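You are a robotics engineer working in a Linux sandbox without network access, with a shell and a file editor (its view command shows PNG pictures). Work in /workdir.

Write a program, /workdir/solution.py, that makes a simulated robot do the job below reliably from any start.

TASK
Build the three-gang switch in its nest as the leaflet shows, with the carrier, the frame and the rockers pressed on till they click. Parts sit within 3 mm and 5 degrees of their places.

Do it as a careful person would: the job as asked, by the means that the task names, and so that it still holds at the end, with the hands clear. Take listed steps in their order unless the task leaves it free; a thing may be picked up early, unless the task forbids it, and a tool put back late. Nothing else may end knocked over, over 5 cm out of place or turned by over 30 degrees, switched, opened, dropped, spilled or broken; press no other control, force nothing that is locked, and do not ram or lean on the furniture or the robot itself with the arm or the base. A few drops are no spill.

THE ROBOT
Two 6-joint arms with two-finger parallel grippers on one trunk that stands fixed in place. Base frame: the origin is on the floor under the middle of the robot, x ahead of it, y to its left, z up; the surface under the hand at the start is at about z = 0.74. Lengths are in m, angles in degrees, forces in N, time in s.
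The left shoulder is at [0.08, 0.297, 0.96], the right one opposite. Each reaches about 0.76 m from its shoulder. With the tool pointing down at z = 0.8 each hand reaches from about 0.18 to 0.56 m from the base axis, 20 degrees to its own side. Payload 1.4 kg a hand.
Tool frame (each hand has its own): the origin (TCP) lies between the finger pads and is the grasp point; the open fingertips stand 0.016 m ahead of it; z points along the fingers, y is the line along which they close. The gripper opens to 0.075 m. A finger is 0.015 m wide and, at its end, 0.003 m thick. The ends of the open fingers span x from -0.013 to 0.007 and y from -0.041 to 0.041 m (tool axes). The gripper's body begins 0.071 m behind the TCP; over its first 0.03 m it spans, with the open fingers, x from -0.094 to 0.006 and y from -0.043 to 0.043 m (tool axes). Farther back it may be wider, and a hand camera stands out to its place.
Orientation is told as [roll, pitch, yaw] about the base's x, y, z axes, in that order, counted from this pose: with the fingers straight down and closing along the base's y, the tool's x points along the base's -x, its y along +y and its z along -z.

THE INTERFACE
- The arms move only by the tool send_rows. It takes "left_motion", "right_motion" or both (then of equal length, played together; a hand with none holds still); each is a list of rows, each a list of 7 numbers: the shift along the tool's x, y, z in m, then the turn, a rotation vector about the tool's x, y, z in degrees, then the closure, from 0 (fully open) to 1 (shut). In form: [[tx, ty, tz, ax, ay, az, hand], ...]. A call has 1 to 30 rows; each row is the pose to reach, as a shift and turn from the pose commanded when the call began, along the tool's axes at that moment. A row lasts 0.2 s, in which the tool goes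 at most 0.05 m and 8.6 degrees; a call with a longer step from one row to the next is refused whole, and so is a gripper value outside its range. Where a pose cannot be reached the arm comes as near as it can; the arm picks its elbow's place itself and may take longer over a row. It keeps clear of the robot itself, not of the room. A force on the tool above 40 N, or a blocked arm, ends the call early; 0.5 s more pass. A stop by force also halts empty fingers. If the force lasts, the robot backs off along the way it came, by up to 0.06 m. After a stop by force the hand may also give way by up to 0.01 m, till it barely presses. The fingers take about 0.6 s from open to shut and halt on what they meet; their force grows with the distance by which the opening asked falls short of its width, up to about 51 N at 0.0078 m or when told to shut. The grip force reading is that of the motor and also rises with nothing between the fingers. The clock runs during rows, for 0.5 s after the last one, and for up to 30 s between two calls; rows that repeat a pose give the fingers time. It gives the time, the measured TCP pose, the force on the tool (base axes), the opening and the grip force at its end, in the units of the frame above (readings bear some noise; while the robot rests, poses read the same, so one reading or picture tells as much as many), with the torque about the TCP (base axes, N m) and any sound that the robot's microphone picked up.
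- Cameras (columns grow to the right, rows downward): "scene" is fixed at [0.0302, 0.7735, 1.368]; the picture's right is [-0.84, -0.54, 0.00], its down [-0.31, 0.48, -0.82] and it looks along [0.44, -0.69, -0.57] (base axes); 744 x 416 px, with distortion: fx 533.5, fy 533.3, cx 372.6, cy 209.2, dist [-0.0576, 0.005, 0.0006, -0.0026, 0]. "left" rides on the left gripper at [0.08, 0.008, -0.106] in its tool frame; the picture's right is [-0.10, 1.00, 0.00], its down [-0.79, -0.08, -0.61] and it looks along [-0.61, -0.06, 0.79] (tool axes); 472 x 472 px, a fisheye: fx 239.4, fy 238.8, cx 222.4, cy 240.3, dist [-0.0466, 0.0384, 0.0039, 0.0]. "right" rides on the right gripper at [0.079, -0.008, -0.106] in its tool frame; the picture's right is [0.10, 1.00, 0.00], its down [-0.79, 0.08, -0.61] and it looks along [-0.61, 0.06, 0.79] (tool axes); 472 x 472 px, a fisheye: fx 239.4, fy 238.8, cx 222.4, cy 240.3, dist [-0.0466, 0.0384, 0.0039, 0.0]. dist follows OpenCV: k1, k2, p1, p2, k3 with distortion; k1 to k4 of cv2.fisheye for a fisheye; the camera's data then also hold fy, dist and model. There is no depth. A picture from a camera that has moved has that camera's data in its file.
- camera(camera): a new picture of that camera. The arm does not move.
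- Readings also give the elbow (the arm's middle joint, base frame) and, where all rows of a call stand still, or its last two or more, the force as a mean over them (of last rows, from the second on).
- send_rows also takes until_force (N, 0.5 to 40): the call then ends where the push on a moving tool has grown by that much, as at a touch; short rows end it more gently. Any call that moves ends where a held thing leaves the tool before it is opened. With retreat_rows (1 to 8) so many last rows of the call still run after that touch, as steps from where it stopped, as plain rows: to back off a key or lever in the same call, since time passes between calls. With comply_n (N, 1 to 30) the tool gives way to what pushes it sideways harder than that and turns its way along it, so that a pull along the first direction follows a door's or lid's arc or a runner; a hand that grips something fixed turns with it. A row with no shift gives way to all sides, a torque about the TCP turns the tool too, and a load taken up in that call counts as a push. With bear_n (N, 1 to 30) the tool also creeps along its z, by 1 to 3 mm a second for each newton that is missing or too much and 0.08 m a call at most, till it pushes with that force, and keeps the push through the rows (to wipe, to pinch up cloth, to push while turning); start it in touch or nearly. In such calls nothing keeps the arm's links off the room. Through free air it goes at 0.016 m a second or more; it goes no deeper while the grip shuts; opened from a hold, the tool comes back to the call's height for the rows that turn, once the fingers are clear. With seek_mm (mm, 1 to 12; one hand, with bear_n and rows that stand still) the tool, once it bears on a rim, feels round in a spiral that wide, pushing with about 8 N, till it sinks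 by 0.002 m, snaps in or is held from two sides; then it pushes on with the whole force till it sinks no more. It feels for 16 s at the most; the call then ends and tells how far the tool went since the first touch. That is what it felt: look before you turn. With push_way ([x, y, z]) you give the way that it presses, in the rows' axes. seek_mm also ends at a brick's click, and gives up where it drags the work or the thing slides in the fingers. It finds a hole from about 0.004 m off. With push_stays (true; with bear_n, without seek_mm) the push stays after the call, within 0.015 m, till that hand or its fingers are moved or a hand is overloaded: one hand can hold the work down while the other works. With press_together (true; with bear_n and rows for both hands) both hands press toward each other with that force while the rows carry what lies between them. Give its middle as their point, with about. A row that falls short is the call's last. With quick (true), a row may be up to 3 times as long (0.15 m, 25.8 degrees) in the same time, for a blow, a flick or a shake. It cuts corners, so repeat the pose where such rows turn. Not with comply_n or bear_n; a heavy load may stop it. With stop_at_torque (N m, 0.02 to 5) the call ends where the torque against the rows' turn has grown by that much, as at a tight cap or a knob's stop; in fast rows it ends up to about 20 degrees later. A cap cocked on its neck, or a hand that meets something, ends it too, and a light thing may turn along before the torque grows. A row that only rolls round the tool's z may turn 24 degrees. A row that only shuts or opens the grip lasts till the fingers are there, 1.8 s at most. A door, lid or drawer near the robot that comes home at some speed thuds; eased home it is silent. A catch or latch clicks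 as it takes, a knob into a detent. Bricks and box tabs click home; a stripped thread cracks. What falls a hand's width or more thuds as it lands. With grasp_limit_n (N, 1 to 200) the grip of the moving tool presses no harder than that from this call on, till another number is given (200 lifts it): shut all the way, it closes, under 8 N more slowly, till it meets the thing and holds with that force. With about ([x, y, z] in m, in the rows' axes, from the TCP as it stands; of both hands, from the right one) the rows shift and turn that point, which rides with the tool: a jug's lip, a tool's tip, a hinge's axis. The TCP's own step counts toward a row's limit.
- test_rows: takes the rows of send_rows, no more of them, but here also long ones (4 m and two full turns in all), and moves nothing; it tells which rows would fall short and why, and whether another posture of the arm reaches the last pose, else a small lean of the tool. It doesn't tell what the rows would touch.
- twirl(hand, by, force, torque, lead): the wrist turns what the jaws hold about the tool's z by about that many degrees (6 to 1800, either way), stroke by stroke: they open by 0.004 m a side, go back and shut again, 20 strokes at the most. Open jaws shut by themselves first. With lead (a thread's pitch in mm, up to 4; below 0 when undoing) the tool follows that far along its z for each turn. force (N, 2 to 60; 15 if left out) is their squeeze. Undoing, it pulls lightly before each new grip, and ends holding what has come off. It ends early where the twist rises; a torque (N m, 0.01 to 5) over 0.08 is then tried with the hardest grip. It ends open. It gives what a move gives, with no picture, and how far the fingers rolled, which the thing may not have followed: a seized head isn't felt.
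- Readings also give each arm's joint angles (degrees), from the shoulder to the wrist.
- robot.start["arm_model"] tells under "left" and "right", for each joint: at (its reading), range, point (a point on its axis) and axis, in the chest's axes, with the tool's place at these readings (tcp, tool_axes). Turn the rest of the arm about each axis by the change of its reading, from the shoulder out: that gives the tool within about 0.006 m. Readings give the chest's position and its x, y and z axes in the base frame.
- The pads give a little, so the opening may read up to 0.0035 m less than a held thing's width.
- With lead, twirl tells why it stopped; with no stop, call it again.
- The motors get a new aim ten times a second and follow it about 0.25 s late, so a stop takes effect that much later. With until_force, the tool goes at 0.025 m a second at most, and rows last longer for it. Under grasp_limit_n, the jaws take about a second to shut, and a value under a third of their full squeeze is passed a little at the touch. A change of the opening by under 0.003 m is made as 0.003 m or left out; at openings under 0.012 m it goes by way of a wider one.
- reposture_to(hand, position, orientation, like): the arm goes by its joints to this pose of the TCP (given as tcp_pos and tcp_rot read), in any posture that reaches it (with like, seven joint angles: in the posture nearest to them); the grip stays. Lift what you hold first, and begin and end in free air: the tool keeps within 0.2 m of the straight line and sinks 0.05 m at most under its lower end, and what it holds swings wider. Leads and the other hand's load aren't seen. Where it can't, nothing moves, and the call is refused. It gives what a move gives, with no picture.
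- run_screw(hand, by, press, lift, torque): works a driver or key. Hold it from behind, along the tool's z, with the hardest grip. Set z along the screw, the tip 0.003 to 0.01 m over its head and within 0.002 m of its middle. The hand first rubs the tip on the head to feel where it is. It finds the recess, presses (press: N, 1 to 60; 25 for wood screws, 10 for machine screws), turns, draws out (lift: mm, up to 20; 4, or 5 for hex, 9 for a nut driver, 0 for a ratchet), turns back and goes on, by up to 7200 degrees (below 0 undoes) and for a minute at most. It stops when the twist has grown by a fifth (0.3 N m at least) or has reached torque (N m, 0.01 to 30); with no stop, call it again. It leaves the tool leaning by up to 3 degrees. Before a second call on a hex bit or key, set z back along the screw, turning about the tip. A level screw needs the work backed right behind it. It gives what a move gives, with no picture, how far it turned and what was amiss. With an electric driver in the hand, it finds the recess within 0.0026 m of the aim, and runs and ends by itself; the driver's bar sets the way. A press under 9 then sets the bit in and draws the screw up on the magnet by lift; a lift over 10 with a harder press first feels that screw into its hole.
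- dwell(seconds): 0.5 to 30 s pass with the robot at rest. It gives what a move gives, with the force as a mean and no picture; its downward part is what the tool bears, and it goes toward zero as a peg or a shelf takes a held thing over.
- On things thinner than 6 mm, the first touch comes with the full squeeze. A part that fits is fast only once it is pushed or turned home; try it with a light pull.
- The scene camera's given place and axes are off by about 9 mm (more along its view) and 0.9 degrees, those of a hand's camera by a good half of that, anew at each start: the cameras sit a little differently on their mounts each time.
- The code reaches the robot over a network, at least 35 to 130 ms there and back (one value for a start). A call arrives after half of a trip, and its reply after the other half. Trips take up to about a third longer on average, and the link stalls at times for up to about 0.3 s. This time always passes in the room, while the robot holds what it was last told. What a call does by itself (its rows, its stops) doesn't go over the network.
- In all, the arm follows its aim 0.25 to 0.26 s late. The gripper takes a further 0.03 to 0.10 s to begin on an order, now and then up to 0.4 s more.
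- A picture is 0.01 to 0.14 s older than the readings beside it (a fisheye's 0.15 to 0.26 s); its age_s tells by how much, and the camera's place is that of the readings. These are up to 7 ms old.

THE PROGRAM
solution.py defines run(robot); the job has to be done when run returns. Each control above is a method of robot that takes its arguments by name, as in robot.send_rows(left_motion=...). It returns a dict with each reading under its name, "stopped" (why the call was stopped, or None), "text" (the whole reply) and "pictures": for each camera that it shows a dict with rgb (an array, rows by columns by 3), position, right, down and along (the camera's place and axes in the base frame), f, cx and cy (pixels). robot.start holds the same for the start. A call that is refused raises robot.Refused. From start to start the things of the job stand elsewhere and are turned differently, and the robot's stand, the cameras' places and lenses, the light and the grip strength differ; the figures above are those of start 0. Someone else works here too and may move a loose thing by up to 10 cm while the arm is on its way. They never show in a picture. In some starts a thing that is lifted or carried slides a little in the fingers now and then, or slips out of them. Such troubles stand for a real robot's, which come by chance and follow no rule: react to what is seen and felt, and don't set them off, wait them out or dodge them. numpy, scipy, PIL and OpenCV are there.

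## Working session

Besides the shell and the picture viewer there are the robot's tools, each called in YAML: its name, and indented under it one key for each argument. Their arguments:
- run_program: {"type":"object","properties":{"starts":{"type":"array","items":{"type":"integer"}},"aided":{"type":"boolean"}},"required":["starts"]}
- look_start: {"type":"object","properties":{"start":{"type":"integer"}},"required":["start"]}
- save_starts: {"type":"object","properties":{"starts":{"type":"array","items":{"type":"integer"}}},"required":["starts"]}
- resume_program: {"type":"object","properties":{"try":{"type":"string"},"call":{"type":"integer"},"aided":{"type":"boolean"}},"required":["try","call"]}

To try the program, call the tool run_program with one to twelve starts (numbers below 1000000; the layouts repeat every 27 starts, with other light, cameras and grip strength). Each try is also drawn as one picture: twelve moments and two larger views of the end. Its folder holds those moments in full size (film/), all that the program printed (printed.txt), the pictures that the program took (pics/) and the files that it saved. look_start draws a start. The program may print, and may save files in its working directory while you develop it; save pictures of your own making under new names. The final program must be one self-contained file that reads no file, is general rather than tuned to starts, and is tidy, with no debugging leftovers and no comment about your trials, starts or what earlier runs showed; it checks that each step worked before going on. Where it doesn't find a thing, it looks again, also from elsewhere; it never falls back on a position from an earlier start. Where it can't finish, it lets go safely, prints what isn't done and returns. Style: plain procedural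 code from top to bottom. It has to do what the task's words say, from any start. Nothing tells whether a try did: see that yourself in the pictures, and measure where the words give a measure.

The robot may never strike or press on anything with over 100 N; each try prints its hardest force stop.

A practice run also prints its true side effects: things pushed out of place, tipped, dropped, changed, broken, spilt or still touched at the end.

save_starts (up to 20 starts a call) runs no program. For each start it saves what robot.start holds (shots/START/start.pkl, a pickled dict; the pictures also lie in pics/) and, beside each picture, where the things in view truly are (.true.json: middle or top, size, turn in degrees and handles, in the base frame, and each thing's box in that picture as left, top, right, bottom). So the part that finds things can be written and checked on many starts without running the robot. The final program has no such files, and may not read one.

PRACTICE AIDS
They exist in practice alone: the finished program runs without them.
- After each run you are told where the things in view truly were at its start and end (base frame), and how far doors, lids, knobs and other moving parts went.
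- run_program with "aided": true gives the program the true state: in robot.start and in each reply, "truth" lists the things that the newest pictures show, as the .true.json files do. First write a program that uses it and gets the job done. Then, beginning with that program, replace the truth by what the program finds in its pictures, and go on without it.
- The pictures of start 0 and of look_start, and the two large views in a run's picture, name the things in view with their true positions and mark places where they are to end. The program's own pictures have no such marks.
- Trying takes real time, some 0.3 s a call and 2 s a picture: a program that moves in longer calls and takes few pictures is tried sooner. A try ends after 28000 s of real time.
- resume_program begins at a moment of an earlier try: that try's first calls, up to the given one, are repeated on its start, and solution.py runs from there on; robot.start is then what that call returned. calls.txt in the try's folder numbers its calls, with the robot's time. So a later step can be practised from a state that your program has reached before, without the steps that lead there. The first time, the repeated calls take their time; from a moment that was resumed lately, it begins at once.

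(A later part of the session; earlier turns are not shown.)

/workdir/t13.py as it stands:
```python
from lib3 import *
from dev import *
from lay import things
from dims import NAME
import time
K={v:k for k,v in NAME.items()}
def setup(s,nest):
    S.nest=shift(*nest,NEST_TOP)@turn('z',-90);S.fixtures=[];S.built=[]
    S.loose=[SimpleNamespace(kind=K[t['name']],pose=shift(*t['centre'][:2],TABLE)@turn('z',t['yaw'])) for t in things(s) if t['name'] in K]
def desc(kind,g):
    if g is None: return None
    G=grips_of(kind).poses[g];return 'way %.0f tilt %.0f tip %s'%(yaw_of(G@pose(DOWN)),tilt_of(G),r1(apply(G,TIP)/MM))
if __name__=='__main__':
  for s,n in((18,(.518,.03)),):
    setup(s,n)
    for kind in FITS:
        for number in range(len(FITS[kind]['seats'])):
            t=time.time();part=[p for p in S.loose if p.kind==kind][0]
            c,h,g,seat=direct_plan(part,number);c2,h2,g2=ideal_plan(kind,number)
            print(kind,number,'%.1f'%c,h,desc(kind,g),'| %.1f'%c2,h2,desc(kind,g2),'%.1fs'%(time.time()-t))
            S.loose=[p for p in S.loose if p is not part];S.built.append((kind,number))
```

resume_program:
  try: "019_start18"
  call: 107

```text
start 18: the program crashed; ended at 625 s after 148 calls; force stops 0; side effects: gang contact1 is still touched; gang terminal2 is still touched; picture: runs/022_start18/film.png
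truly, at the start (base frame, m): common bar middle [0.498, 0.199, 0.749], turned 39.0 degrees; neon lamp block middle [0.425, 0.092, 0.749], turned -15.0 degrees; screw terminal middle [0.488, 0.373, 0.749], turned 169.0 degrees; seesaw contact middle [0.352, -0.023, 0.749], turned 143.0 degrees; plunger toggle middle [0.65, -0.013, 0.753], turned 17.0 degrees; screw terminal middle [0.541, 0.411, 0.749], turned -100.0 degrees; seesaw contact middle [0.613, 0.186, 0.749], turned -31.0 degrees; plunger toggle middle [0.387, -0.088, 0.753], turned -50.0 degrees; screw terminal middle [0.588, -0.064, 0.749], turned -15.0 degrees; seesaw contact middle [0.439, 0.272, 0.749], turned 119.0 degrees; plunger toggle middle [0.625, -0.279, 0.753], turned -160.0 degrees; toggle carrier middle [0.399, 0.18, 0.749], turned -85.0 degrees; gold frame middle [0.512, -0.213, 0.744], turned -140.0 degrees; white rocker middle [0.376, 0.021, 0.746], turned -89.0 degrees; white rocker middle [0.739, -0.214, 0.746], turned -38.0 degrees; white rocker middle [0.531, -0.107, 0.746], turned 128.0 degrees
truly, at the end (base frame, m): common bar middle [0.536, 0.029, 0.763], turned -90.0 degrees; neon lamp block middle [0.425, 0.092, 0.749], turned -15.0 degrees; screw terminal middle [0.501, 0.06, 0.763], turned 90.0 degrees; seesaw contact middle [0.518, 0.059, 0.763], turned -90.0 degrees; plunger toggle middle [0.65, -0.013, 0.753], turned 17.0 degrees; screw terminal middle [0.501, 0.029, 0.763], turned -90.0 degrees; seesaw contact middle [0.518, -0.001, 0.763], turned -90.0 degrees; plunger toggle middle [0.387, -0.088, 0.753], turned -50.0 degrees; screw terminal middle [0.5, -0.002, 0.775], turned -91.0 degrees; seesaw contact middle [0.518, 0.029, 0.763], turned 90.0 degrees;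 plunger toggle middle [0.625, -0.279, 0.753], turned -160.0 degrees; toggle carrier middle [0.399, 0.18, 0.749], turned -85.0 degrees; gold frame middle [0.512, -0.213, 0.744], turned -140.0 degrees; white rocker middle [0.376, 0.021, 0.746], turned -89.0 degrees; white rocker middle [0.739, -0.214, 0.746], turned -38.0 degrees; white rocker middle [0.531, -0.107, 0.746], turned 128.0 degrees
0 0.0|0.2 -0.5 -0.3]
== done terminal0 call 191 t 446
  26 close 0.80 0.78
terminal 1 left 2.7 way -90 tilt 15 tip [-0.0, -2.3, 10.5]
  27 pre 0.85 [-0.3 0.7 0.0|0.0 -0.1 -5.2]
  27 off [0.2 -0.7 0.8|-0.0 0.0 0.1]
  28 shut 0.72 w 12.9 [0.2 1.1 0.8|-0.0 -0.0 -0.0]
== held terminal1 call 201 t 472
  29 held 0.72 [0.0 -0.0 0.1|0.1 0.0 0.0]
  29 nest 0.67 miss [0.8 2.0 16.8|0.6 -0.6 0.3]
  30 held 0.45 [0.2 -0.2 0.2|-0.0 -0.0 -0.0]
  30 nest 0.65 miss [0.7 1.6 5.0|0.1 0.1 -0.0]
  31 after 0.66 0.87 [0.1 0.0 0.9|0.0 0.1 -0.5]
== done terminal1 call 210 t 493
  32 close 0.62 0.81
terminal 2 right 3.6 way -90 tilt 27 tip [-0.0, -4.7, 12.0]
  33 pre 0.81 [-1.8 -2.5 0.3|0.1 -0.0 -0.7]
  33 off [-3.2 -1.6 -3.0|0.5 -0.5 -0.2]
  34 shut 0.64 w 12.9 [-0.2 4.7 -4.1|0.0 -0.0 0.0]
== held terminal2 call 224 t 538
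  35 held 0.62 [0.0 0.2 -0.3|0.1 -0.0 0.0]
  35 nest 0.66 miss [-1.7 3.3 17.5|0.9 0.3 0.2]
  36 held 0.66 [0.0 0.0 -0.0|0.1 -0.0 0.0]
  36 nest 0.63 miss [-0.6 -1.4 11.5|-0.3 0.4 -0.5]
  37 held 0.65 [0.1 -0.0 0.0|0.1 -0.0 0.0]
  37 nest 0.65 miss [0.8 -2.3 12.3|-0.3 0.1 0.0]
  38 held 0.70 [-0.1 0.0 0.0|0.1 -0.0 0.0]
  38 nest 0.64 miss [0.1 2.6 11.9|0.1 0.1 0.2]
  39 held 0.63 [0.1 0.1 -0.1|0.1 -0.0 0.0]
  39 nest 0.67 miss [-0.6 3.3 17.1|1.0 0.4 0.1]
  40 held 0.69 [0.0 0.0 -0.0|0.1 -0.0 0.0]
  40 nest 0.65 miss [-1.6 -1.7 11.8|-0.3 0.4 -0.6]
  41 held 0.65 [0.1 -0.0 0.1|0.0 -0.0 0.0]
  41 nest 0.64 miss [0.7 -2.2 11.9|-0.5 0.2 -0.4]
  42 held 0.65 [0.0 0.0 -0.0|0.0 -0.0 0.0]
  42 nest 0.64 miss [0.6 -1.9 11.5|-0.7 -0.2 -0.6]
  43 held 0.72 [-0.1 -0.1 0.1|0.0 -0.0 0.0]
  43 nest 0.64 miss [-0.1 4.8 13.2|1.1 0.5 0.1]
  44 held 0.67 [0.1 0.1 -0.1|0.0 -0.0 0.0]
  44 nest 0.65 miss [0.4 -2.3 11.9|-0.3 0.3 -0.5]
  45 held 0.66 [0.0 -0.0 -0.0|0.0 -0.0 0.0]
  45 nest 0.67 miss [0.4 -2.7 11.3|-1.0 -0.5 -0.2]
  46 held 0.71 [-0.1 0.0 -0.1|0.1 0.0 0.0]
  46 nest 0.64 miss [-0.4 0.3 11.5|-0.7 -0.4 -0.2]
Traceback (most recent call last):
  File "solution.py", line 8, in run
    for k in range(3): one('terminal',k)
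                       ~~~^^^^^^^^^^^^^^
  File "/workdir/ex3.py", line 13, in one
    finish(kind,number)
    ~~~~~~^^^^^^^^^^^^^
  File "/workdir/ex3.py", line 16, in finish
    assert put_on(h,S.seat)
           ~~~~~~^^^^^^^^^^
AssertionError
```

```bash
cd /workdir; ls; wc -l lib*.py dv.py ex3.py; cat lib0.py
```

```text
__pycache__
an1.py
an2.py
an3.py
cam.py
dev.py
dimfit.pkl
dims.py
dims2.py
dims3.py
dimviews.pkl
dv.py
edge.py
ex2.py
ex3.py
exp.py
fing.py
head.py
kin.py
kinba.py
lay.py
lib0.py
lib1.py
lib2.py
lib3.py
lib3_old.py
lib4.py
mont.py
nest27.pkl
nestba.py
pics
runs
sh.py
shots
show.py
solution.py
start0
t1.py
t10.py
t11.py
t12.py
t13.py
t14.py
t2.py
t3.py
t4.py
t5.py
t6.py
t7.py
t8.py
t9.py
v
  524 lib0.py
  182 lib1.py
  153 lib2.py
  198 lib3.py
   52 lib3_old.py
  216 lib4.py
   52 dv.py
   22 ex3.py
 1399 total
import functools
import itertools
from types import SimpleNamespace

import cv2
import numpy as np
from numpy.linalg import inv, norm
from scipy.optimize import least_squares
from scipy.spatial.transform import Rotation

MM = 0.001
TABLE = 0.74
HANDS = ("left", "right")
SIDE = {"left": 1, "right": -1}
DOWN = np.diag([-1.0, 1.0, -1.0])
OPEN = 0.075

# What the program has found out so far; run() fills it.
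S = SimpleNamespace()


# ---------------------------------------------------------------- poses

def pose(rot=np.eye(3), at=(0, 0, 0)):
    T = np.eye(4)
    T[:3, :3], T[:3, 3] = rot, at
    return T


def shift(x=0.0, y=0.0, z=0.0):
    return pose(at=(x, y, z))


def turn(axis, degrees):
    c, s = np.cos(np.radians(degrees)), np.sin(np.radians(degrees))
    i, j = {"x": (1, 2), "y": (2, 0), "z": (0, 1)}[axis]
    T = np.eye(4)
    T[i, i], T[i, j], T[j, i], T[j, j] = c, -s, s, c
    return T


def twist(v):
    """The pose for a rotation vector (radians) followed by a shift."""
    return pose(cv2.Rodrigues(np.array(v[:3], float))[0], v[3:6])


def untwist(T):
    return np.r_[Rotation.from_matrix(T[:3, :3]).as_rotvec(), T[:3, 3]]


def apply(T, points):
    return np.asarray(points) @ T[:3, :3].T + T[:3, 3]


def angle(A, B):
    return np.degrees(np.arccos(np.clip((np.trace(A[:3, :3].T @ B[:3, :3]) - 1) / 2, -1, 1)))


def blend(A, B, share):
    return A @ twist(untwist(inv(A) @ B) * share)


def aimed(at, heading=0.0, tilt=0.0):
    """A tool pose whose fingers lean out by tilt towards heading."""
    return shift(*at) @ turn("z", heading) @ turn("y", -tilt) @ pose(DOWN)


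def yaw_of(T):
    return np.degrees(np.arctan2(T[1, 0], T[0, 0]))


# ---------------------------------------------------------------- the arms

UPPER_ARM, FOREARM, ELBOW_BEND = 0.264, 0.2522, np.radians(13.76)
WRIST, HAND_LENGTH, HAND_OFFSET, SHOULDER_OFFSET = 0.074, 0.1665, 0.0437, 0.02
JOINT_LOW = np.radians([-140, -80, 10, -86, 6, -115])
JOINT_HIGH = np.radians([165, 114, 170, 86, 174, 115])
STICKING = np.radians([0.35, 0.85, 0.8, 0.5, 0.35, 0.45])


def arm_base(hand):
    return np.array([0.06, 0.3 * SIDE[hand], 0.96])


def forward(hand, q):
    side, up = SIDE[hand], np.array([0, 0, 1.0])
    out = np.array([np.cos(q[0]), -side * np.sin(q[0]), 0])
    across = np.array([-out[1], out[0], 0])
    slope, pitch = q[1] + q[2] - ELBOW_BEND, np.pi - q[1] - q[2] - q[3]
    down, ahead = out * np.sin(pitch) - up * np.cos(pitch), out * np.cos(pitch) + up * np.sin(pitch)
    wrist = (arm_base(hand) + WRIST * down
             + out * (SHOULDER_OFFSET + UPPER_ARM * np.sin(q[1]) + FOREARM * np.sin(slope))
             + up * (UPPER_ARM * np.cos(q[1]) + FOREARM * np.cos(slope)))
    z = down * np.sin(q[4]) - side * across * np.cos(q[4])
    beside = across * np.sin(q[4]) + side * down * np.cos(q[4])
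    x = -ahead * np.cos(q[5]) - side * beside * np.sin(q[5])
    y = beside * np.cos(q[5]) - side * ahead * np.sin(q[5])
    return pose(np.column_stack([x, y, z]), wrist + HAND_OFFSET * x + HAND_LENGTH * z)


def inverse(hand, T):
    """Joint angles for one or many tool poses, and the length the arm has to spare."""
    side = SIDE[hand]
    x, y, z = T[..., :3, 0], T[..., :3, 1], T[..., :3, 2]
    wrist = T[..., :3, 3] - HAND_OFFSET * x - HAND_LENGTH * z - arm_base(hand)
    swing = np.arctan2(wrist[..., 1], wrist[..., 0])
    c, s = np.cos(swing), np.sin(swing)
    pitch = np.arctan2(z[..., 0] * c + z[..., 1] * s, -z[..., 2])
    lean = np.arcsin(np.clip(z[..., 1] * c - z[..., 0] * s, -1, 1))
    far = np.hypot(wrist[..., 0], wrist[..., 1]) - SHOULDER_OFFSET - WRIST * np.sin(pitch)
    high = wrist[..., 2] + WRIST * np.cos(pitch)
    span = np.hypot(far, high)
    bend = np.arccos(np.clip((span ** 2 - UPPER_ARM ** 2 - FOREARM ** 2) / (2 * UPPER_ARM * FOREARM), -1, 1))
    shoulder = np.arctan2(far, high) - np.arctan2(FOREARM * np.sin(bend), UPPER_ARM + FOREARM * np.cos(bend))
    ahead = np.stack([c * np.cos(pitch), s * np.cos(pitch), np.sin(pitch)], -1)
    roll = np.arctan2((y * ahead).sum(-1), -(x * ahead).sum(-1))
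    elbow = bend + ELBOW_BEND
    q = [-side * swing, shoulder, elbow, np.pi - pitch - shoulder - elbow, np.pi / 2 + side * lean, -side * roll]
    return np.stack(q, -1), UPPER_ARM + FOREARM - span


def reachable(hand, T, spare=0.006):
    q, left_over = inverse(hand, T)
    return (left_over > spare) & (q > JOINT_LOW).all(-1) & (q < JOINT_HIGH).all(-1)


def weight_levers(q):
    """How hard gravity pulls on each joint, in shares of its pull on the stretched arm."""
    pitch = np.pi - q[1] - q[2] - q[3]
    hand = np.sin(pitch) * (0.4 + 0.6 * np.sin(q[4]))
    forearm = 0.8 * np.sin(q[1] + q[2] - ELBOW_BEND) + 0.2 * hand
    return np.array([0, 0.55 * np.sin(q[1]) + 0.45 * forearm, forearm, hand, -np.cos(pitch) * np.cos(q[4]), 0])


def true_pose(hand, q, errors=None):
    """Where the tool really is when the motors read q: offsets, sag and the tool's seat."""
    e = S.errors[hand] if errors is None else errors
    return forward(hand, q + e[:6] + e[6:12] * weight_levers(q)) @ twist(e[12:18])


def motor_pose(hand, T):
    """The pose that the motors read when the tool really is at T."""
    e = S.errors[hand]
    real = inverse(hand, T @ inv(twist(e[12:18])))[0]
    q = real - e[:6]
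    return forward(hand, q - e[6:12] * weight_levers(q))


def reading(hand, reply=None):
    reply = reply or S.reply
    rot = Rotation.from_euler("xyz", reply[hand + "_tcp_rot"], degrees=True).as_matrix()
    return pose(rot @ DOWN, reply[hand + "_tcp_pos"])


def where(hand):
    return true_pose(hand, inverse(hand, reading(hand))[0])


def width(hand):
    return S.reply[hand + "_width"]


def between(A, B, step=0.035, degrees=7.0):
    count = int(np.ceil(max(norm((B - A)[:3, 3]) / step, angle(A, B) / degrees, 1)))
    return [blend(A, B, (k + 1) / count) for k in range(count)]


def play(hand, poses, gap=None, **options):
    """Send motor poses as rows. Returns False if the call ended early or fell short."""
    if gap is not None:
        S.gap[hand] = gap
    closure = float(np.clip(1 - S.gap[hand] / OPEN, 0, 1))
    poses = [T for A, B in zip([S.command[hand]] + poses, poses) for T in between(A, B, 0.046, 8.4)]
    for first in range(0, len(poses), 30):
        batch, back = poses[first:first + 30], inv(S.command[hand])
        steps = [untwist(back @ T) for T in batch]
        rows = [[*map(float, v[3:]), *map(float, np.degrees(v[:3])), closure] for v in steps]
        S.reply = S.robot.send_rows(**{hand + "_motion": rows}, **options)
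        S.command[hand] = batch[-1]
        S.clicks += "click" in S.reply["text"]
        if S.reply["stopped"] or "out of reach" in S.reply["text"]:
            S.command[hand] = reading(hand)
            return False
    return True


def shaken(hand, poses, strengths):
    """The same poses with the joints rocked to and fro, which frees them of their friction."""
    return [forward(hand, inverse(hand, T)[0] + STICKING * strength * (-1) ** k)
            for k, (T, strength) in enumerate(zip(poses, strengths))]


def easing(hand, T, rows=14):
    return shaken(hand, [T] * rows, np.linspace(1.45, 0.3, rows)) + [T]


def swing(hand, A, B):
    """Motor poses from A to B with all joints turning evenly."""
    qa, qb = inverse(hand, A)[0], inverse(hand, B)[0]
    count = int(np.ceil(np.degrees(np.abs(qb - qa).max()) / 6)) + 1
    poses = [A]
    for k in range(count):
        poses += between(poses[-1], forward(hand, qa + (qb - qa) * (k + 1) / count), 0.045, 8.2)
    return poses[1:]


def move(hand, T, gap=None, step=0.035, ease=True):
    """Straight to the true pose T."""
    goal = motor_pose(hand, T)
    return play(hand, between(S.command[hand], goal, step) + (easing(hand, goal) if ease else []), gap)


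def settle(hand, T, within=0.6 * MM, tries=5, gap=None):
    """Come to rest at the true pose T, as nearly as the joints' friction allows."""
    for _ in range(tries):
        if not move(hand, T, gap, step=0.01):
            return False
        S.command[hand] = blend(S.command[hand], reading(hand), 0.35)
        if norm((where(hand) - T)[:3, 3] * [1, 1, 0.5]) < within:
            break
    return True


# ---------------------------------------------------------------- pictures

def project(pic, points):
    """Pixels of points given in the fisheye camera's frame."""
    k, off = pic["dist"], np.hypot(points[..., 0], points[..., 1]) + 1e-12
    t = np.arctan2(off, points[..., 2])
    t2 = t * t
    scale = t * (1 + t2 * (k[0] + t2 * (k[1] + t2 * (k[2] + t2 * k[3])))) / off
    return np.stack([pic["cx"] + pic["f"] * scale * points[..., 0],
                     pic["cy"] + pic["fy"] * scale * points[..., 1]], -1)


def rays(pic, pixels):
    k = pic["dist"]
    x, y = (pixels[..., 0] - pic["cx"]) / pic["f"], (pixels[..., 1] - pic["cy"]) / pic["fy"]
    off = np.hypot(x, y) + 1e-12
    grid = np.linspace(0, 1.6, 800)
    t = np.interp(off, grid * (1 + k[0] * grid ** 2 + k[1] * grid ** 4 + k[2] * grid ** 6 + k[3] * grid ** 8), grid)
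    return np.stack([np.sin(t) * x / off, np.sin(t) * y / off, np.cos(t)], -1)


def given_pose(pic):
    u, _, v = np.linalg.svd(np.column_stack([pic["right"], pic["down"], pic["along"]]))
    return pose(u @ v, pic["position"])


def prepare(pic, hand, gap):
    """Add to a picture the joint angles, the camera's true pose and the colour gradients."""
    pic = dict(pic, hand=hand, gap=gap)
    pic["q"] = inverse(hand, given_pose(pic) @ inv(S.given_mount[hand]))[0]
    pic["pose"] = true_pose(hand, pic["q"]) @ S.mount[hand]
    rgb = cv2.GaussianBlur(pic["rgb"].astype(np.float32), (0, 0), 0.6)
    tones = np.dstack([rgb.mean(2), 2 * (rgb[..., 0] - rgb[..., 1]), 1.5 * (rgb[..., 2] - rgb[..., 1])])
    pic["dx"], pic["dy"] = cv2.Scharr(tones, -1, 1, 0) / 32, cv2.Scharr(tones, -1, 0, 1) / 32
    return pic


def look(hand):
    return prepare(S.robot.camera(camera=hand)["pictures"][hand], hand, width(hand))


def in_view(pic, pixels, margin=4):
    size = np.array(pic["rgb"].shape[1::-1])
    return ((pixels > margin) & (pixels < size - 1 - margin)).all(-1) & (
        norm(pixels - [pic["cx"], pic["cy"]], axis=-1) < 1.02 * pic["f"] - margin)


def lookup(image, pixels):
    at = np.clip(np.rint(pixels).astype(int), 0, np.array(image.shape[1::-1]) - 1)
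    return image[at[..., 1], at[..., 0]]


# ---------------------------------------------------------------- edge models

def rectangle(x, y, z, length, depth, inside=0):
    """Four edges; inside is +1 where the inside is brighter, -1 where darker, 0 if either."""
    corners = [(x + a * length / 2, y + b * depth / 2, z) for a, b in ((-1, -1), (1, -1), (1, 1), (-1, 1))]
    return [(corners[k], corners[(k + 1) % 4], inside) for k in range(4)]


def circle(x, y, z, radius, inside=0):
    corners = [(x + 1.05 * radius * np.cos(a), y + 1.05 * radius * np.sin(a), z) for a in np.arange(10) * np.pi / 5]
    return [(corners[k], corners[(k + 1) % 10], inside) for k in range(10)]


def box_edges(x, y, low, high, length, depth):
    top, foot = rectangle(x, y, high, length, depth), rectangle(x, y, low, length, depth)
    return top + foot + [(a[0], b[0], 0) for a, b in zip(top, foot)]


def spans(boxes):
    """Lowest and highest corners of boxes given in mm as (x, y, low, high, length, depth)."""
    return np.array([[(x - length / 2, y - depth / 2, low), (x + length / 2, y + depth / 2, high)]
                     for x, y, low, high, length, depth in boxes], float).reshape(-1, 2, 3) * MM


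def edge_model(edges, boxes=(), step=1.5):
    """Points along edges, and the boxes that may hide them; from mm."""
    points, ways, signs = [np.zeros((0, 3))], [np.zeros((0, 3))], []
    for a, b, sign in edges:
        a, b = np.array(a, float), np.array(b, float)
        length = norm(b - a)
        count = max(1, round((length - 2) / step))
        share = 0.5 + ((np.arange(count) + 0.5) / count - 0.5) * max(length - 2, 0) / length
        points.append(a + share[:, None] * (b - a))
        ways.append(np.tile((b - a) / length, (count, 1)))
        signs += [sign] * count
    return SimpleNamespace(points=np.vstack(points) * MM, ways=np.vstack(ways), signs=np.array(signs, int),
                           faces=np.zeros((len(signs), 2, 3)), bevels=np.zeros(len(signs)), boxes=spans(boxes))


def picked(model, which):
    return SimpleNamespace(**{name: value if name == "boxes" else value[which] for name, value in vars(model).items()})


def joined(models):
    return SimpleNamespace(**{name: np.concatenate([getattr(m, name) for m in models]) for name in vars(models[0])})


def inside(points, boxes, margin=0.0):
    return ((points[..., None, :] > boxes[:, 0] - margin) & (points[..., None, :] < boxes[:, 1] + margin)).all(-1).any(-1)


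def solid(layers, marks=(), step=1.2):
    """The edge model of a body made of layers, each some boxes and the bevel of their outer edges."""
    body, models = spans([box for boxes, _ in layers for box in boxes]), [edge_model(marks, (), step)]
    for boxes, bevel in layers:
        for box in boxes:
            model = edge_model(box_edges(*box), [box], step)
            across = np.sign(model.points - model.boxes[0].mean(0))[:, None] * np.eye(3)
            model.faces = across[np.abs(model.ways) < 0.5].reshape(-1, 2, 3)
            filled = [inside(model.points + 1e-4 * (a * model.faces[:, 0] + b * model.faces[:, 1]), body)
                      for a, b in ((1, 1), (1, -1), (-1, 1))]
            outer = (np.abs(model.points) > np.abs(spans(boxes)).max((0, 1)) - 1e-6)[:, :2].any(1)
            model.bevels = bevel * MM * outer
            end = np.abs((model.points - model.boxes[0].mean(0)) * model.ways).sum(1) + model.bevels
            whole = end < np.abs((model.boxes[0, 1] - model.boxes[0, 0]) * model.ways).sum(1) / 2
            models.append(picked(model, ~np.any(filled, axis=0) & whole))
    return joined(models)


def outline(model, eye):
    """Where the edges show from this eye, bevels allowed for, and how sharp they look."""
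    facing = np.einsum("nij,nj->ni", model.faces, eye - model.points)
    crease = (facing > 0).all(1)
    first = np.where(crease, 0.5, (facing[:, 0] > 0) == (facing.sum(1) > 0))[:, None]
    cut = first * model.faces[:, 0] + (1 - first) * model.faces[:, 1]
    sharp = np.where(crease, 0.5 / (1 + (model.bevels / (0.6 * MM)) ** 2), 1.0)
    return model.points - cut * model.bevels[:, None], sharp


def hidden(points, eye, boxes):
    """Which points the boxes hide from the eye."""
    way = (eye - points + 1e-10)[:, None]
    a, b = (boxes[:, 0] + 2e-5 - points[:, None]) / way, (boxes[:, 1] - 2e-5 - points[:, None]) / way
    return (np.maximum(np.minimum(a, b).max(2), 0) < np.minimum(np.maximum(a, b).min(2), 1)).any(1)


def edge_pixels(pic, T, points, ways):
    """Pixels and outward normals of edge points; T takes them to the camera's frame."""
    pixels = project(pic, apply(T, points))
    along = project(pic, apply(T, points + ways * 1e-4)) - pixels
    along /= norm(along, axis=1, keepdims=True) + 1e-12
    return pixels, np.column_stack([along[:, 1], -along[:, 0]])


def match_edges(pic, T, model, reach, covered=None):
    """Find in the picture the edge nearest to each visible model point."""
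    points, sharp = outline(model, inv(T)[:3, 3])
    pixels, normals = edge_pixels(pic, T, points, model.ways)
    seen = in_view(pic, pixels) & ~hidden(model.points, inv(T)[:3, 3], model.boxes)
    if covered is not None:
        seen &= ~lookup(covered, pixels)
    pixels, normals, signs = pixels[seen], normals[seen], model.signs[seen, None]
    if not seen.any():
        return points[seen], pixels, normals, np.zeros(0), np.zeros(0)
    offsets = np.arange(-np.ceil(2.5 * reach + 1), np.ceil(2.5 * reach + 1) + 0.1, 0.5)
    at = (pixels[:, None] + offsets[:, None] * normals[:, None]).astype(np.float32)
    slope = (cv2.remap(pic["dx"], at, None, cv2.INTER_CUBIC) * normals[:, None, :1]
             + cv2.remap(pic["dy"], at, None, cv2.INTER_CUBIC) * normals[:, None, 1:])
    strength = np.where(signs == 0, norm(slope, axis=2), np.maximum(0, slope[..., 0] * signs))
    peaks = (strength[:, 1:-1] >= strength[:, :-2]) & (strength[:, 1:-1] > strength[:, 2:])
    merit = peaks * np.sqrt(strength[:, 1:-1]) * np.exp(-0.5 * (offsets[1:-1] / (1.5 * reach)) ** 2)
    row, k = np.arange(len(pixels)), merit.argmax(1) + 1
    before, peak, after = strength[row, k - 1], strength[row, k], strength[row, k + 1]
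    off = offsets[k] + np.clip(0.25 * (before - after) / np.minimum(before - 2 * peak + after, -1e-6), -0.5, 0.5)
    weights = (merit.max(1) > 0) * peak ** 2 / (peak ** 2 + 16) * np.exp(-0.5 * (off / reach) ** 2)
    return points[seen], pixels + normals * off[:, None], normals, weights * sharp[seen], sharp[seen]


def fit_edges(views, T, spread, reaches=(3, 2, 1.5, 1, 1, 0.7, 0.7), seat=np.eye(4)):
    """Move the pose T till the model's edges lie on those in the pictures.

    views holds (picture, camera pose, model, covered pixels). spread says how far T may be
    off about (degrees) and along (mm) its own axes; the model sits at seat in T.
    Returns the model's pose and the share of its edges found.
    """
    scale, v, score = np.r_[np.radians(spread[:3]), np.array(spread[3:]) * MM], np.zeros(6), 0.0
    for reach in reaches:
        normal, side, found = np.eye(6), v.copy(), np.zeros(2)
        for pic, camera, model, covered in views:
            start = inv(camera) @ T
            points, pixels, normals, weights, worth = match_edges(pic, start @ twist(v * scale) @ seat, model, reach, covered)
            misses = [((project(pic, apply(start @ twist((v + d) * scale) @ seat, points)) - pixels) * normals).sum(1)
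                      for d in np.vstack([np.zeros(6), np.eye(6) * 1e-3])]
            slopes = (np.array(misses[1:]) - misses[0]) / 1e-3
            normal += (slopes * weights) @ slopes.T
            side += (slopes * weights) @ misses[0]
            found += weights.sum(), worth.sum()
        v -= np.linalg.solve(normal, side)
        score = found[0] / max(found[1], 10)
    return T @ twist(v * scale) @ seat, score


def search_edges(pic, T, model, pixels_off, yaws=(0,), scales=(1,), covered=None):
    """The pose near T (model to camera) whose edges fit best, over shifts, turns and distances."""
    slope = cv2.GaussianBlur(np.dstack([pic["dx"][..., 0], pic["dy"][..., 0]]), (0, 0), 1.2)
    slope /= norm(slope, axis=2, keepdims=True) + 4
    if covered is not None:
        slope[covered] = 0
    pad = 2 * pixels_off + 1
    slope = np.pad(slope, ((pad, pad), (pad, pad), (0, 0)))
    seen = ~hidden(model.points, inv(T)[:3, 3], model.boxes)
    seen &= np.cumsum(seen) % max(1, seen.sum() // 200) == 0
    best = (-np.inf, T, np.zeros(2))
    for yaw, scale in itertools.product(yaws, scales):
        tried = T @ turn("z", yaw)
        tried[:3, 3] *= scale
        pixels, normals = edge_pixels(pic, tried, model.points[seen], model.ways[seen])
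        corners = np.clip(np.rint(pixels).astype(int) + pad - pixels_off, 0, np.array(slope.shape[1::-1]) - pad)
        votes = np.zeros((pad, pad), np.float32)
        for (u, v), normal, sign in zip(corners, normals.astype(np.float32), model.signs[seen]):
            vote = slope[v:v + pad, u:u + pad] @ normal
            votes += vote * sign if sign else 0.6 * np.abs(vote)
        if votes.max() > best[0]:
            best = (votes.max(), tried, np.array(np.unravel_index(votes.argmax(), votes.shape))[::-1] - pixels_off)
    _, T, off = best
    middle = project(pic, T[:3, 3])
    return twist(np.r_[np.cross(rays(pic, middle), rays(pic, middle + off)), 0, 0, 0]) @ T


# ---------------------------------------------------------------- the fingers

def finger_model(gap):
    """The fingers' outline as their own camera sees it, in the tool's frame."""
    edges = []
    for side in (-1, 1):
        for a, b in (((6.8, 2.6, 15), (6.8, 5.6, -2)), ((7, 6.3, -9), (7, 16.1, -33)),
                     ((-11, -0.1, 14), (-41.6, 1.55, -22)), ((7, -0.3, 16), (7, 2.7, 16))):
            edges.append((*[(x, side * (gap / MM / 2 + y), z) for x, y, z in (a, b)], 0))
    model = edge_model(edges, step=1.5)
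    return picked(model, np.repeat(np.arange(len(model.points)), np.where(model.points[:, 2] > 15.9 * MM, 4, 1)))


def fill(mask, pic, T, corners, value=1):
    """Paint the outline of a convex body with these corners."""
    pairs = np.array(list(itertools.combinations(range(len(corners)), 2)))
    share = np.linspace(0, 1, 5)[:, None, None]
    points = (corners[pairs[:, 0]] * share + corners[pairs[:, 1]] * (1 - share)).reshape(-1, 3)
    outline = cv2.convexHull(np.rint(project(pic, apply(T, points)) * 8).astype(np.int32))
    cv2.fillConvexPoly(mask, outline, value, cv2.LINE_8, 3)


def finger_pieces(gap):
    """Each finger as convex pieces, in the tool's frame."""
    levels = [(16, -6.5, 0, 2.5), (-6, -25, 0, 6.3), (-45, -60, 0, 22), (-62, -94, 0, 24)]
    return [np.array([(x, side * (gap / MM / 2 + y), z) for z, back, inner, outer in pair
                      for x, y in ((7, inner), (7, outer), (back, inner), (back, inner + 2.5))]) * MM
            for side in (-1, 1) for pair in zip(levels, levels[1:])]


def hand_mask(pic, margin=2):
    """The pixels that the hand itself covers."""
    mask, T = np.zeros(pic["rgb"].shape[:2], np.uint8), inv(S.mount[pic["hand"]])
    for piece in finger_pieces(pic["gap"]):
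        fill(mask, pic, T, piece)
    mask[int(project(pic, apply(T, [0.007, 0, -0.05]))[1]):] = 1
    return cv2.dilate(mask, np.ones((2 * margin + 1,) * 2, np.uint8)) > 0


# ---------------------------------------------------------------- the nest
# Its frame: origin in the middle of the housing's top, x along it towards the lamp, y towards the bar.

PITCH = 30
FIXTURE_EDGES = [edge for a in (-1, 1) for edge in rectangle(a * 57.5, 0, -6.6, 9.5, 29.6, 1) + [
    edge for b in (-1, 1) for edge in rectangle(a * 34, b * 31.45, -6.6, 21.7, 9.7, 1)
    + circle(a * 66.8, b * 37.8, -13.3, 4.1, 1)]]
HOUSING_EDGES = (rectangle(0, 0, 0, 104, 52, 1) + rectangle(0, 17.95, 0, 72.3, 9.1, -1)
                 + rectangle(44.45, 0.25, 0, 8.4, 14.4, -1)
                 + [edge for x in (-PITCH, 0, PITCH) for edge in
                    rectangle(x, 0.4, 0, 12.4, 20.55, -1) + rectangle(x, -17.35, 0, 14.4, 10.1, -1)])
HOUSING_BOX = (0, 0, -14, 0, 104, 52)
EMPTY_NEST = edge_model(FIXTURE_EDGES + HOUSING_EDGES, [HOUSING_BOX], 2)


def start_up(robot):
    S.robot, S.reply = robot, robot.start
    S.command = {hand: reading(hand) for hand in HANDS}
    S.loose, S.built, S.fixtures, S.held, S.working = [], [], [], None, None
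    S.gap = {hand: OPEN for hand in HANDS}
    S.errors = {hand: np.zeros(18) for hand in HANDS}
    S.gains = {hand: np.ones(3, np.float32) for hand in HANDS}
    S.given_mount, S.mount, S.sightings, S.nest, S.clicks = {}, {}, [], None, 0
    for hand in HANDS:
        model = robot.start["arm_model"][hand]
        u, _, v = np.linalg.svd(np.array(model["tool_axes"]).T)
        tool = pose(u @ v, robot.start[hand + "_tcp_pos"])
        S.given_mount[hand] = S.mount[hand] = inv(tool) @ given_pose(robot.start["pictures"][hand])


def fit_mount(hand, pics):
    """Where the camera really sits on the hand, from the fingers' outline at several openings."""
    best = (0, None)
    for along in (-0.012, -0.006, 0, 0.006, 0.012):
        T = shift(z=along) @ inv(S.given_mount[hand])
        T = search_edges(pics[0], T, finger_model(pics[0]["gap"]), 22)
        T = pose(inv(S.given_mount[hand])[:3, :3], T[:3, 3])
        T, score = fit_edges([(pic, np.eye(4), finger_model(pic["gap"]), None) for pic in pics], T,
                             [0.4, 0.4, 0.4, 10, 10, 10], (4, 3, 3, 2, 2, 1.5, 1, 1, 0.7, 0.7))
        best = max(best, (score, inv(T)), key=lambda found: found[0])
    return best
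```

```bash
cd /workdir; cat lib1.py
```

```text
from lib0 import *

CAMERA_BOX = apply(shift(80, 0, -106) @ turn("y", -37), list(itertools.product((-11, 11), (-14, -5, 5, 14), (-28, -17, -7, 3)))) * MM
HAND_CORNERS = np.vstack([CAMERA_BOX, np.array([(x, y, z) for x, z in ((7, 16), (-13, 16), (7, -71), (-97, -51))
                                                for y in (-43, 43)]) * MM])
SAFE = TABLE + 0.075


def lifted(T, level=SAFE):
    """The pose raised till all of the hand and its load is above the level."""
    points = HAND_CORNERS
    if S.held:
        points = np.vstack([points, apply(S.held.pose, S.held.corners)])
    return shift(z=max(0, level - apply(T, points)[:, 2].min())) @ T


def drawn_in(hand, T):
    """The pose, brought towards the arm's base till the arm reaches it."""
    way = (arm_base(hand) - T[:3, 3]) * [1, 1, 0]
    for back in np.arange(0, 0.2, 0.004):
        if inverse(hand, shift(*way / norm(way) * back) @ T)[1] > 0.004:
            break
    return shift(*way / norm(way) * back) @ T


def travel(hand, T, gap=None, level=SAFE, ease=False):
    """To the true pose T by way of the free room above the table."""
    goal = motor_pose(hand, T)
    first, last = (drawn_in(hand, lifted(P, level)) for P in (S.command[hand], goal))
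    poses = [S.command[hand]]
    for P in [first] + [drawn_in(hand, lifted(P, level)) for P in swing(hand, first, last)] + [goal]:
        poses += between(poses[-1], P, 0.045, 8.3)
    return play(hand, poses[1:] + (easing(hand, goal) if ease else [goal] * 2), gap)


def park(hand, gap=None):
    return travel(hand, aimed((0.27, 0.45 * SIDE[hand], 0.93), 15 * SIDE[hand]), gap)


# ---------------------------------------------------------------- colours

MAT = np.array([57.0, 88.0, 76.0], np.float32)


def balanced(pic):
    """The picture with its colours scaled so that the mat has its usual green."""
    if "balanced" not in pic:
        rgb = cv2.GaussianBlur(pic["rgb"].astype(np.float32), (0, 0), 0.8)
        some = cv2.blur(rgb, (5, 5))[::4, ::4].reshape(-1, 3)
        green = some[(some[:, 1] > 1.15 * some[:, 0] + 3) & (some[:, 1] > some[:, 2]) & (some[:, 2] > 0.5 * some[:, 1])]
        if len(green) > 200:
            S.gains[pic["hand"]] = MAT / np.median(green, axis=0)
        pic["balanced"] = rgb * S.gains[pic["hand"]]
    return pic["balanced"]


def chroma(rgb):
    """Redness, blueness and lightness."""
    r, g, b = np.moveaxis(np.log(rgb + 6), -1, 0)
    return r - g, b - g, g - np.log(MAT[1] + 6)


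def from_above(pic, level, step=0.002):
    """The table as seen from above: colours, which of them are valid, and their places."""
    x, y = np.meshgrid(np.arange(0.2, 0.86, step), np.arange(-0.66, 0.66, step))
    places = np.dstack([x, y, np.full_like(x, level)])
    pixels = project(pic, apply(inv(pic["pose"]), places))
    valid = in_view(pic, pixels) & ~lookup(hand_mask(pic, 4), pixels)
    return cv2.remap(balanced(pic), pixels.astype(np.float32), None, cv2.INTER_LINEAR), valid, places


# ---------------------------------------------------------------- finding the nest

NEST_TOP = TABLE + 0.024


def fit_nest(pic, guess, model=EMPTY_NEST, pixels_off=0, covered=None):
    """The nest's pose in the camera's frame, from a guess of it, and the share of its edges found."""
    covered = hand_mask(pic) if covered is None else covered
    if pixels_off:
        wide = pixels_off > 15
        guess = search_edges(pic, guess, model, pixels_off, (-9, -6, -3, 0, 3, 6, 9) if wide else (0,),
                             (0.94, 0.97, 1, 1.03, 1.06) if wide else (0.98, 1, 1.02), covered)
    return fit_edges([(pic, np.eye(4), model, covered)], guess, [2, 2, 2, 4, 4, 4])


def find_nest(pics):
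    """The nest is the large blue-grey thing whose edges fit the model."""
    best = (0, None)
    for pic in pics:
        rgb, valid, places = from_above(pic, NEST_TOP - 0.012)
        red, blue, _ = chroma(rgb)
        mask = cv2.morphologyEx((valid & (red > -0.25) & (red < 0.12) & (blue > -0.03)).astype(np.uint8),
                                cv2.MORPH_CLOSE, np.ones((5, 5)))
        count, labels, stats, _ = cv2.connectedComponentsWithStats(cv2.morphologyEx(mask, cv2.MORPH_OPEN, np.ones((9, 9))))
        for k in np.nonzero((stats[:, 4] > 2000) & (stats[:, 4] < 6500))[0]:
            middle, sides, slant = cv2.minAreaRect((places[labels == k][:, :2] / MM).astype(np.float32))
            for flip in (0, 180):
                guess = shift(middle[0] * MM, middle[1] * MM, NEST_TOP) @ turn("z", slant + flip + 90 * (sides[1] > sides[0]))
                T, score = fit_nest(pic, inv(pic["pose"]) @ guess, pixels_off=20)
                best = max(best, (score, (pic, T)), key=lambda found: found[0])
    return best


# ---------------------------------------------------------------- calibrating the arms on the nest

ERROR_SPREAD = np.r_[np.radians([1.2, 1.5, 1.5, 1.5, 1.5, 3, 0.01, 0.6, 0.6, 0.5, 0.4, 0.01, 0.7, 0.7, 0.7]), 0.002, 0.002, 0.003]


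def calibrate():
    """Fit the arms' errors and the nest's place to all sightings of the nest."""
    def unpack(v):
        return ({"left": v[:18] * ERROR_SPREAD, "right": v[18:36] * ERROR_SPREAD},
                shift(v[36] * 0.01, v[37] * 0.01, NEST_TOP) @ turn("z", v[38]))

    def misses(v):
        errors, nest = unpack(v)
        out = [v[:36]]
        for hand, q, seen in S.sightings:
            miss = untwist(inv(true_pose(hand, q, errors[hand]) @ S.mount[hand] @ seen) @ nest)
            far = norm(seen[:3, 3]) / 0.2
            out += [miss[:3] / np.radians(0.15 + 0.15 * far ** 2), miss[3:] / ((0.5 + 0.3 * far ** 2) * MM)]
        return np.concatenate(out)

    v = np.r_[S.errors["left"] / ERROR_SPREAD, S.errors["right"] / ERROR_SPREAD, S.nest[:2, 3] * 100, yaw_of(S.nest)]
    S.errors, S.nest = unpack(least_squares(misses, v, loss="soft_l1", f_scale=2, max_nfev=15, ftol=1e-4).x)
    return misses(v)


def viewpoint(hand, target, heading, tilt, distance, off=22):
    """The tool pose whose camera sees the target at this distance, off degrees from the fingers' direction."""
    T = aimed((0, 0, 0), heading, tilt)
    sight = apply(T @ turn("y", -off), [0, 0, distance])
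    return shift(*np.array(target) - sight - apply(T, S.mount[hand][:3, 3])) @ T


def sight_nest(pic, pixels_off):
    T, score = fit_nest(pic, inv(pic["pose"]) @ S.nest, pixels_off=pixels_off)
    if score > 0.6:
        S.sightings.append((pic["hand"], pic["q"], T))
    return score


def calibrate_arm(hand, keep=None):
    side = SIDE[hand]
    for k, (heading, tilt, distance) in enumerate([(0, 12, 0.27), (35, 30, 0.22), (0, 38, 0.21), (-35, 15, 0.2),
                                                   (-90, 42, 0.21), (-90, 25, 0.2), (-60, 30, 0.26), (0, 25, 0.19)]):
        T = drawn_in(hand, lifted(viewpoint(hand, S.nest[:3, 3], heading * side, tilt, distance, 15), TABLE + 0.06))
        travel(hand, T, level=TABLE + 0.06)
        pic = look(hand)
        score = sight_nest(pic, 30 if k < 2 else 10)
        if keep: keep(pic, tag="nest", score=score)
        if k < 2:
            calibrate()
    calibrate()


def get_ready(robot, keep=None):
    start_up(robot)
    for hand in HANDS:
        park(hand)
    S.survey = []
    for hand in HANDS:
        side, pics = SIDE[hand], []
        for gap in (0.075, 0.045, 0.015):
            travel(hand, aimed((0.3, 0.42 * side, 0.88), 0, -20), gap)
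            play(hand, [S.command[hand]] * 2)
            pics.append(look(hand))
            if keep: keep(pics[-1], tag="finger")
        S.mount[hand] = fit_mount(hand, pics)[1]
        pics = []
        for x, y, tilt in [(0.35, 0.42, 15), (0.58, 0.42, 27), (0.53, 0.11, 22), (0.35, 0.12, 15)]:
            travel(hand, aimed((x, y * side, 0.92), 0, tilt), OPEN)
            pics.append(look(hand))
            if keep: keep(pics[-1], tag="survey")
        S.survey += pics
        if S.nest is None:
            score, (pic, T) = find_nest(pics)
            N = pic["pose"] @ T
            S.nest = shift(*N[:2, 3], NEST_TOP) @ turn("z", yaw_of(N))
        calibrate_arm(hand, keep)
        park(hand)
```

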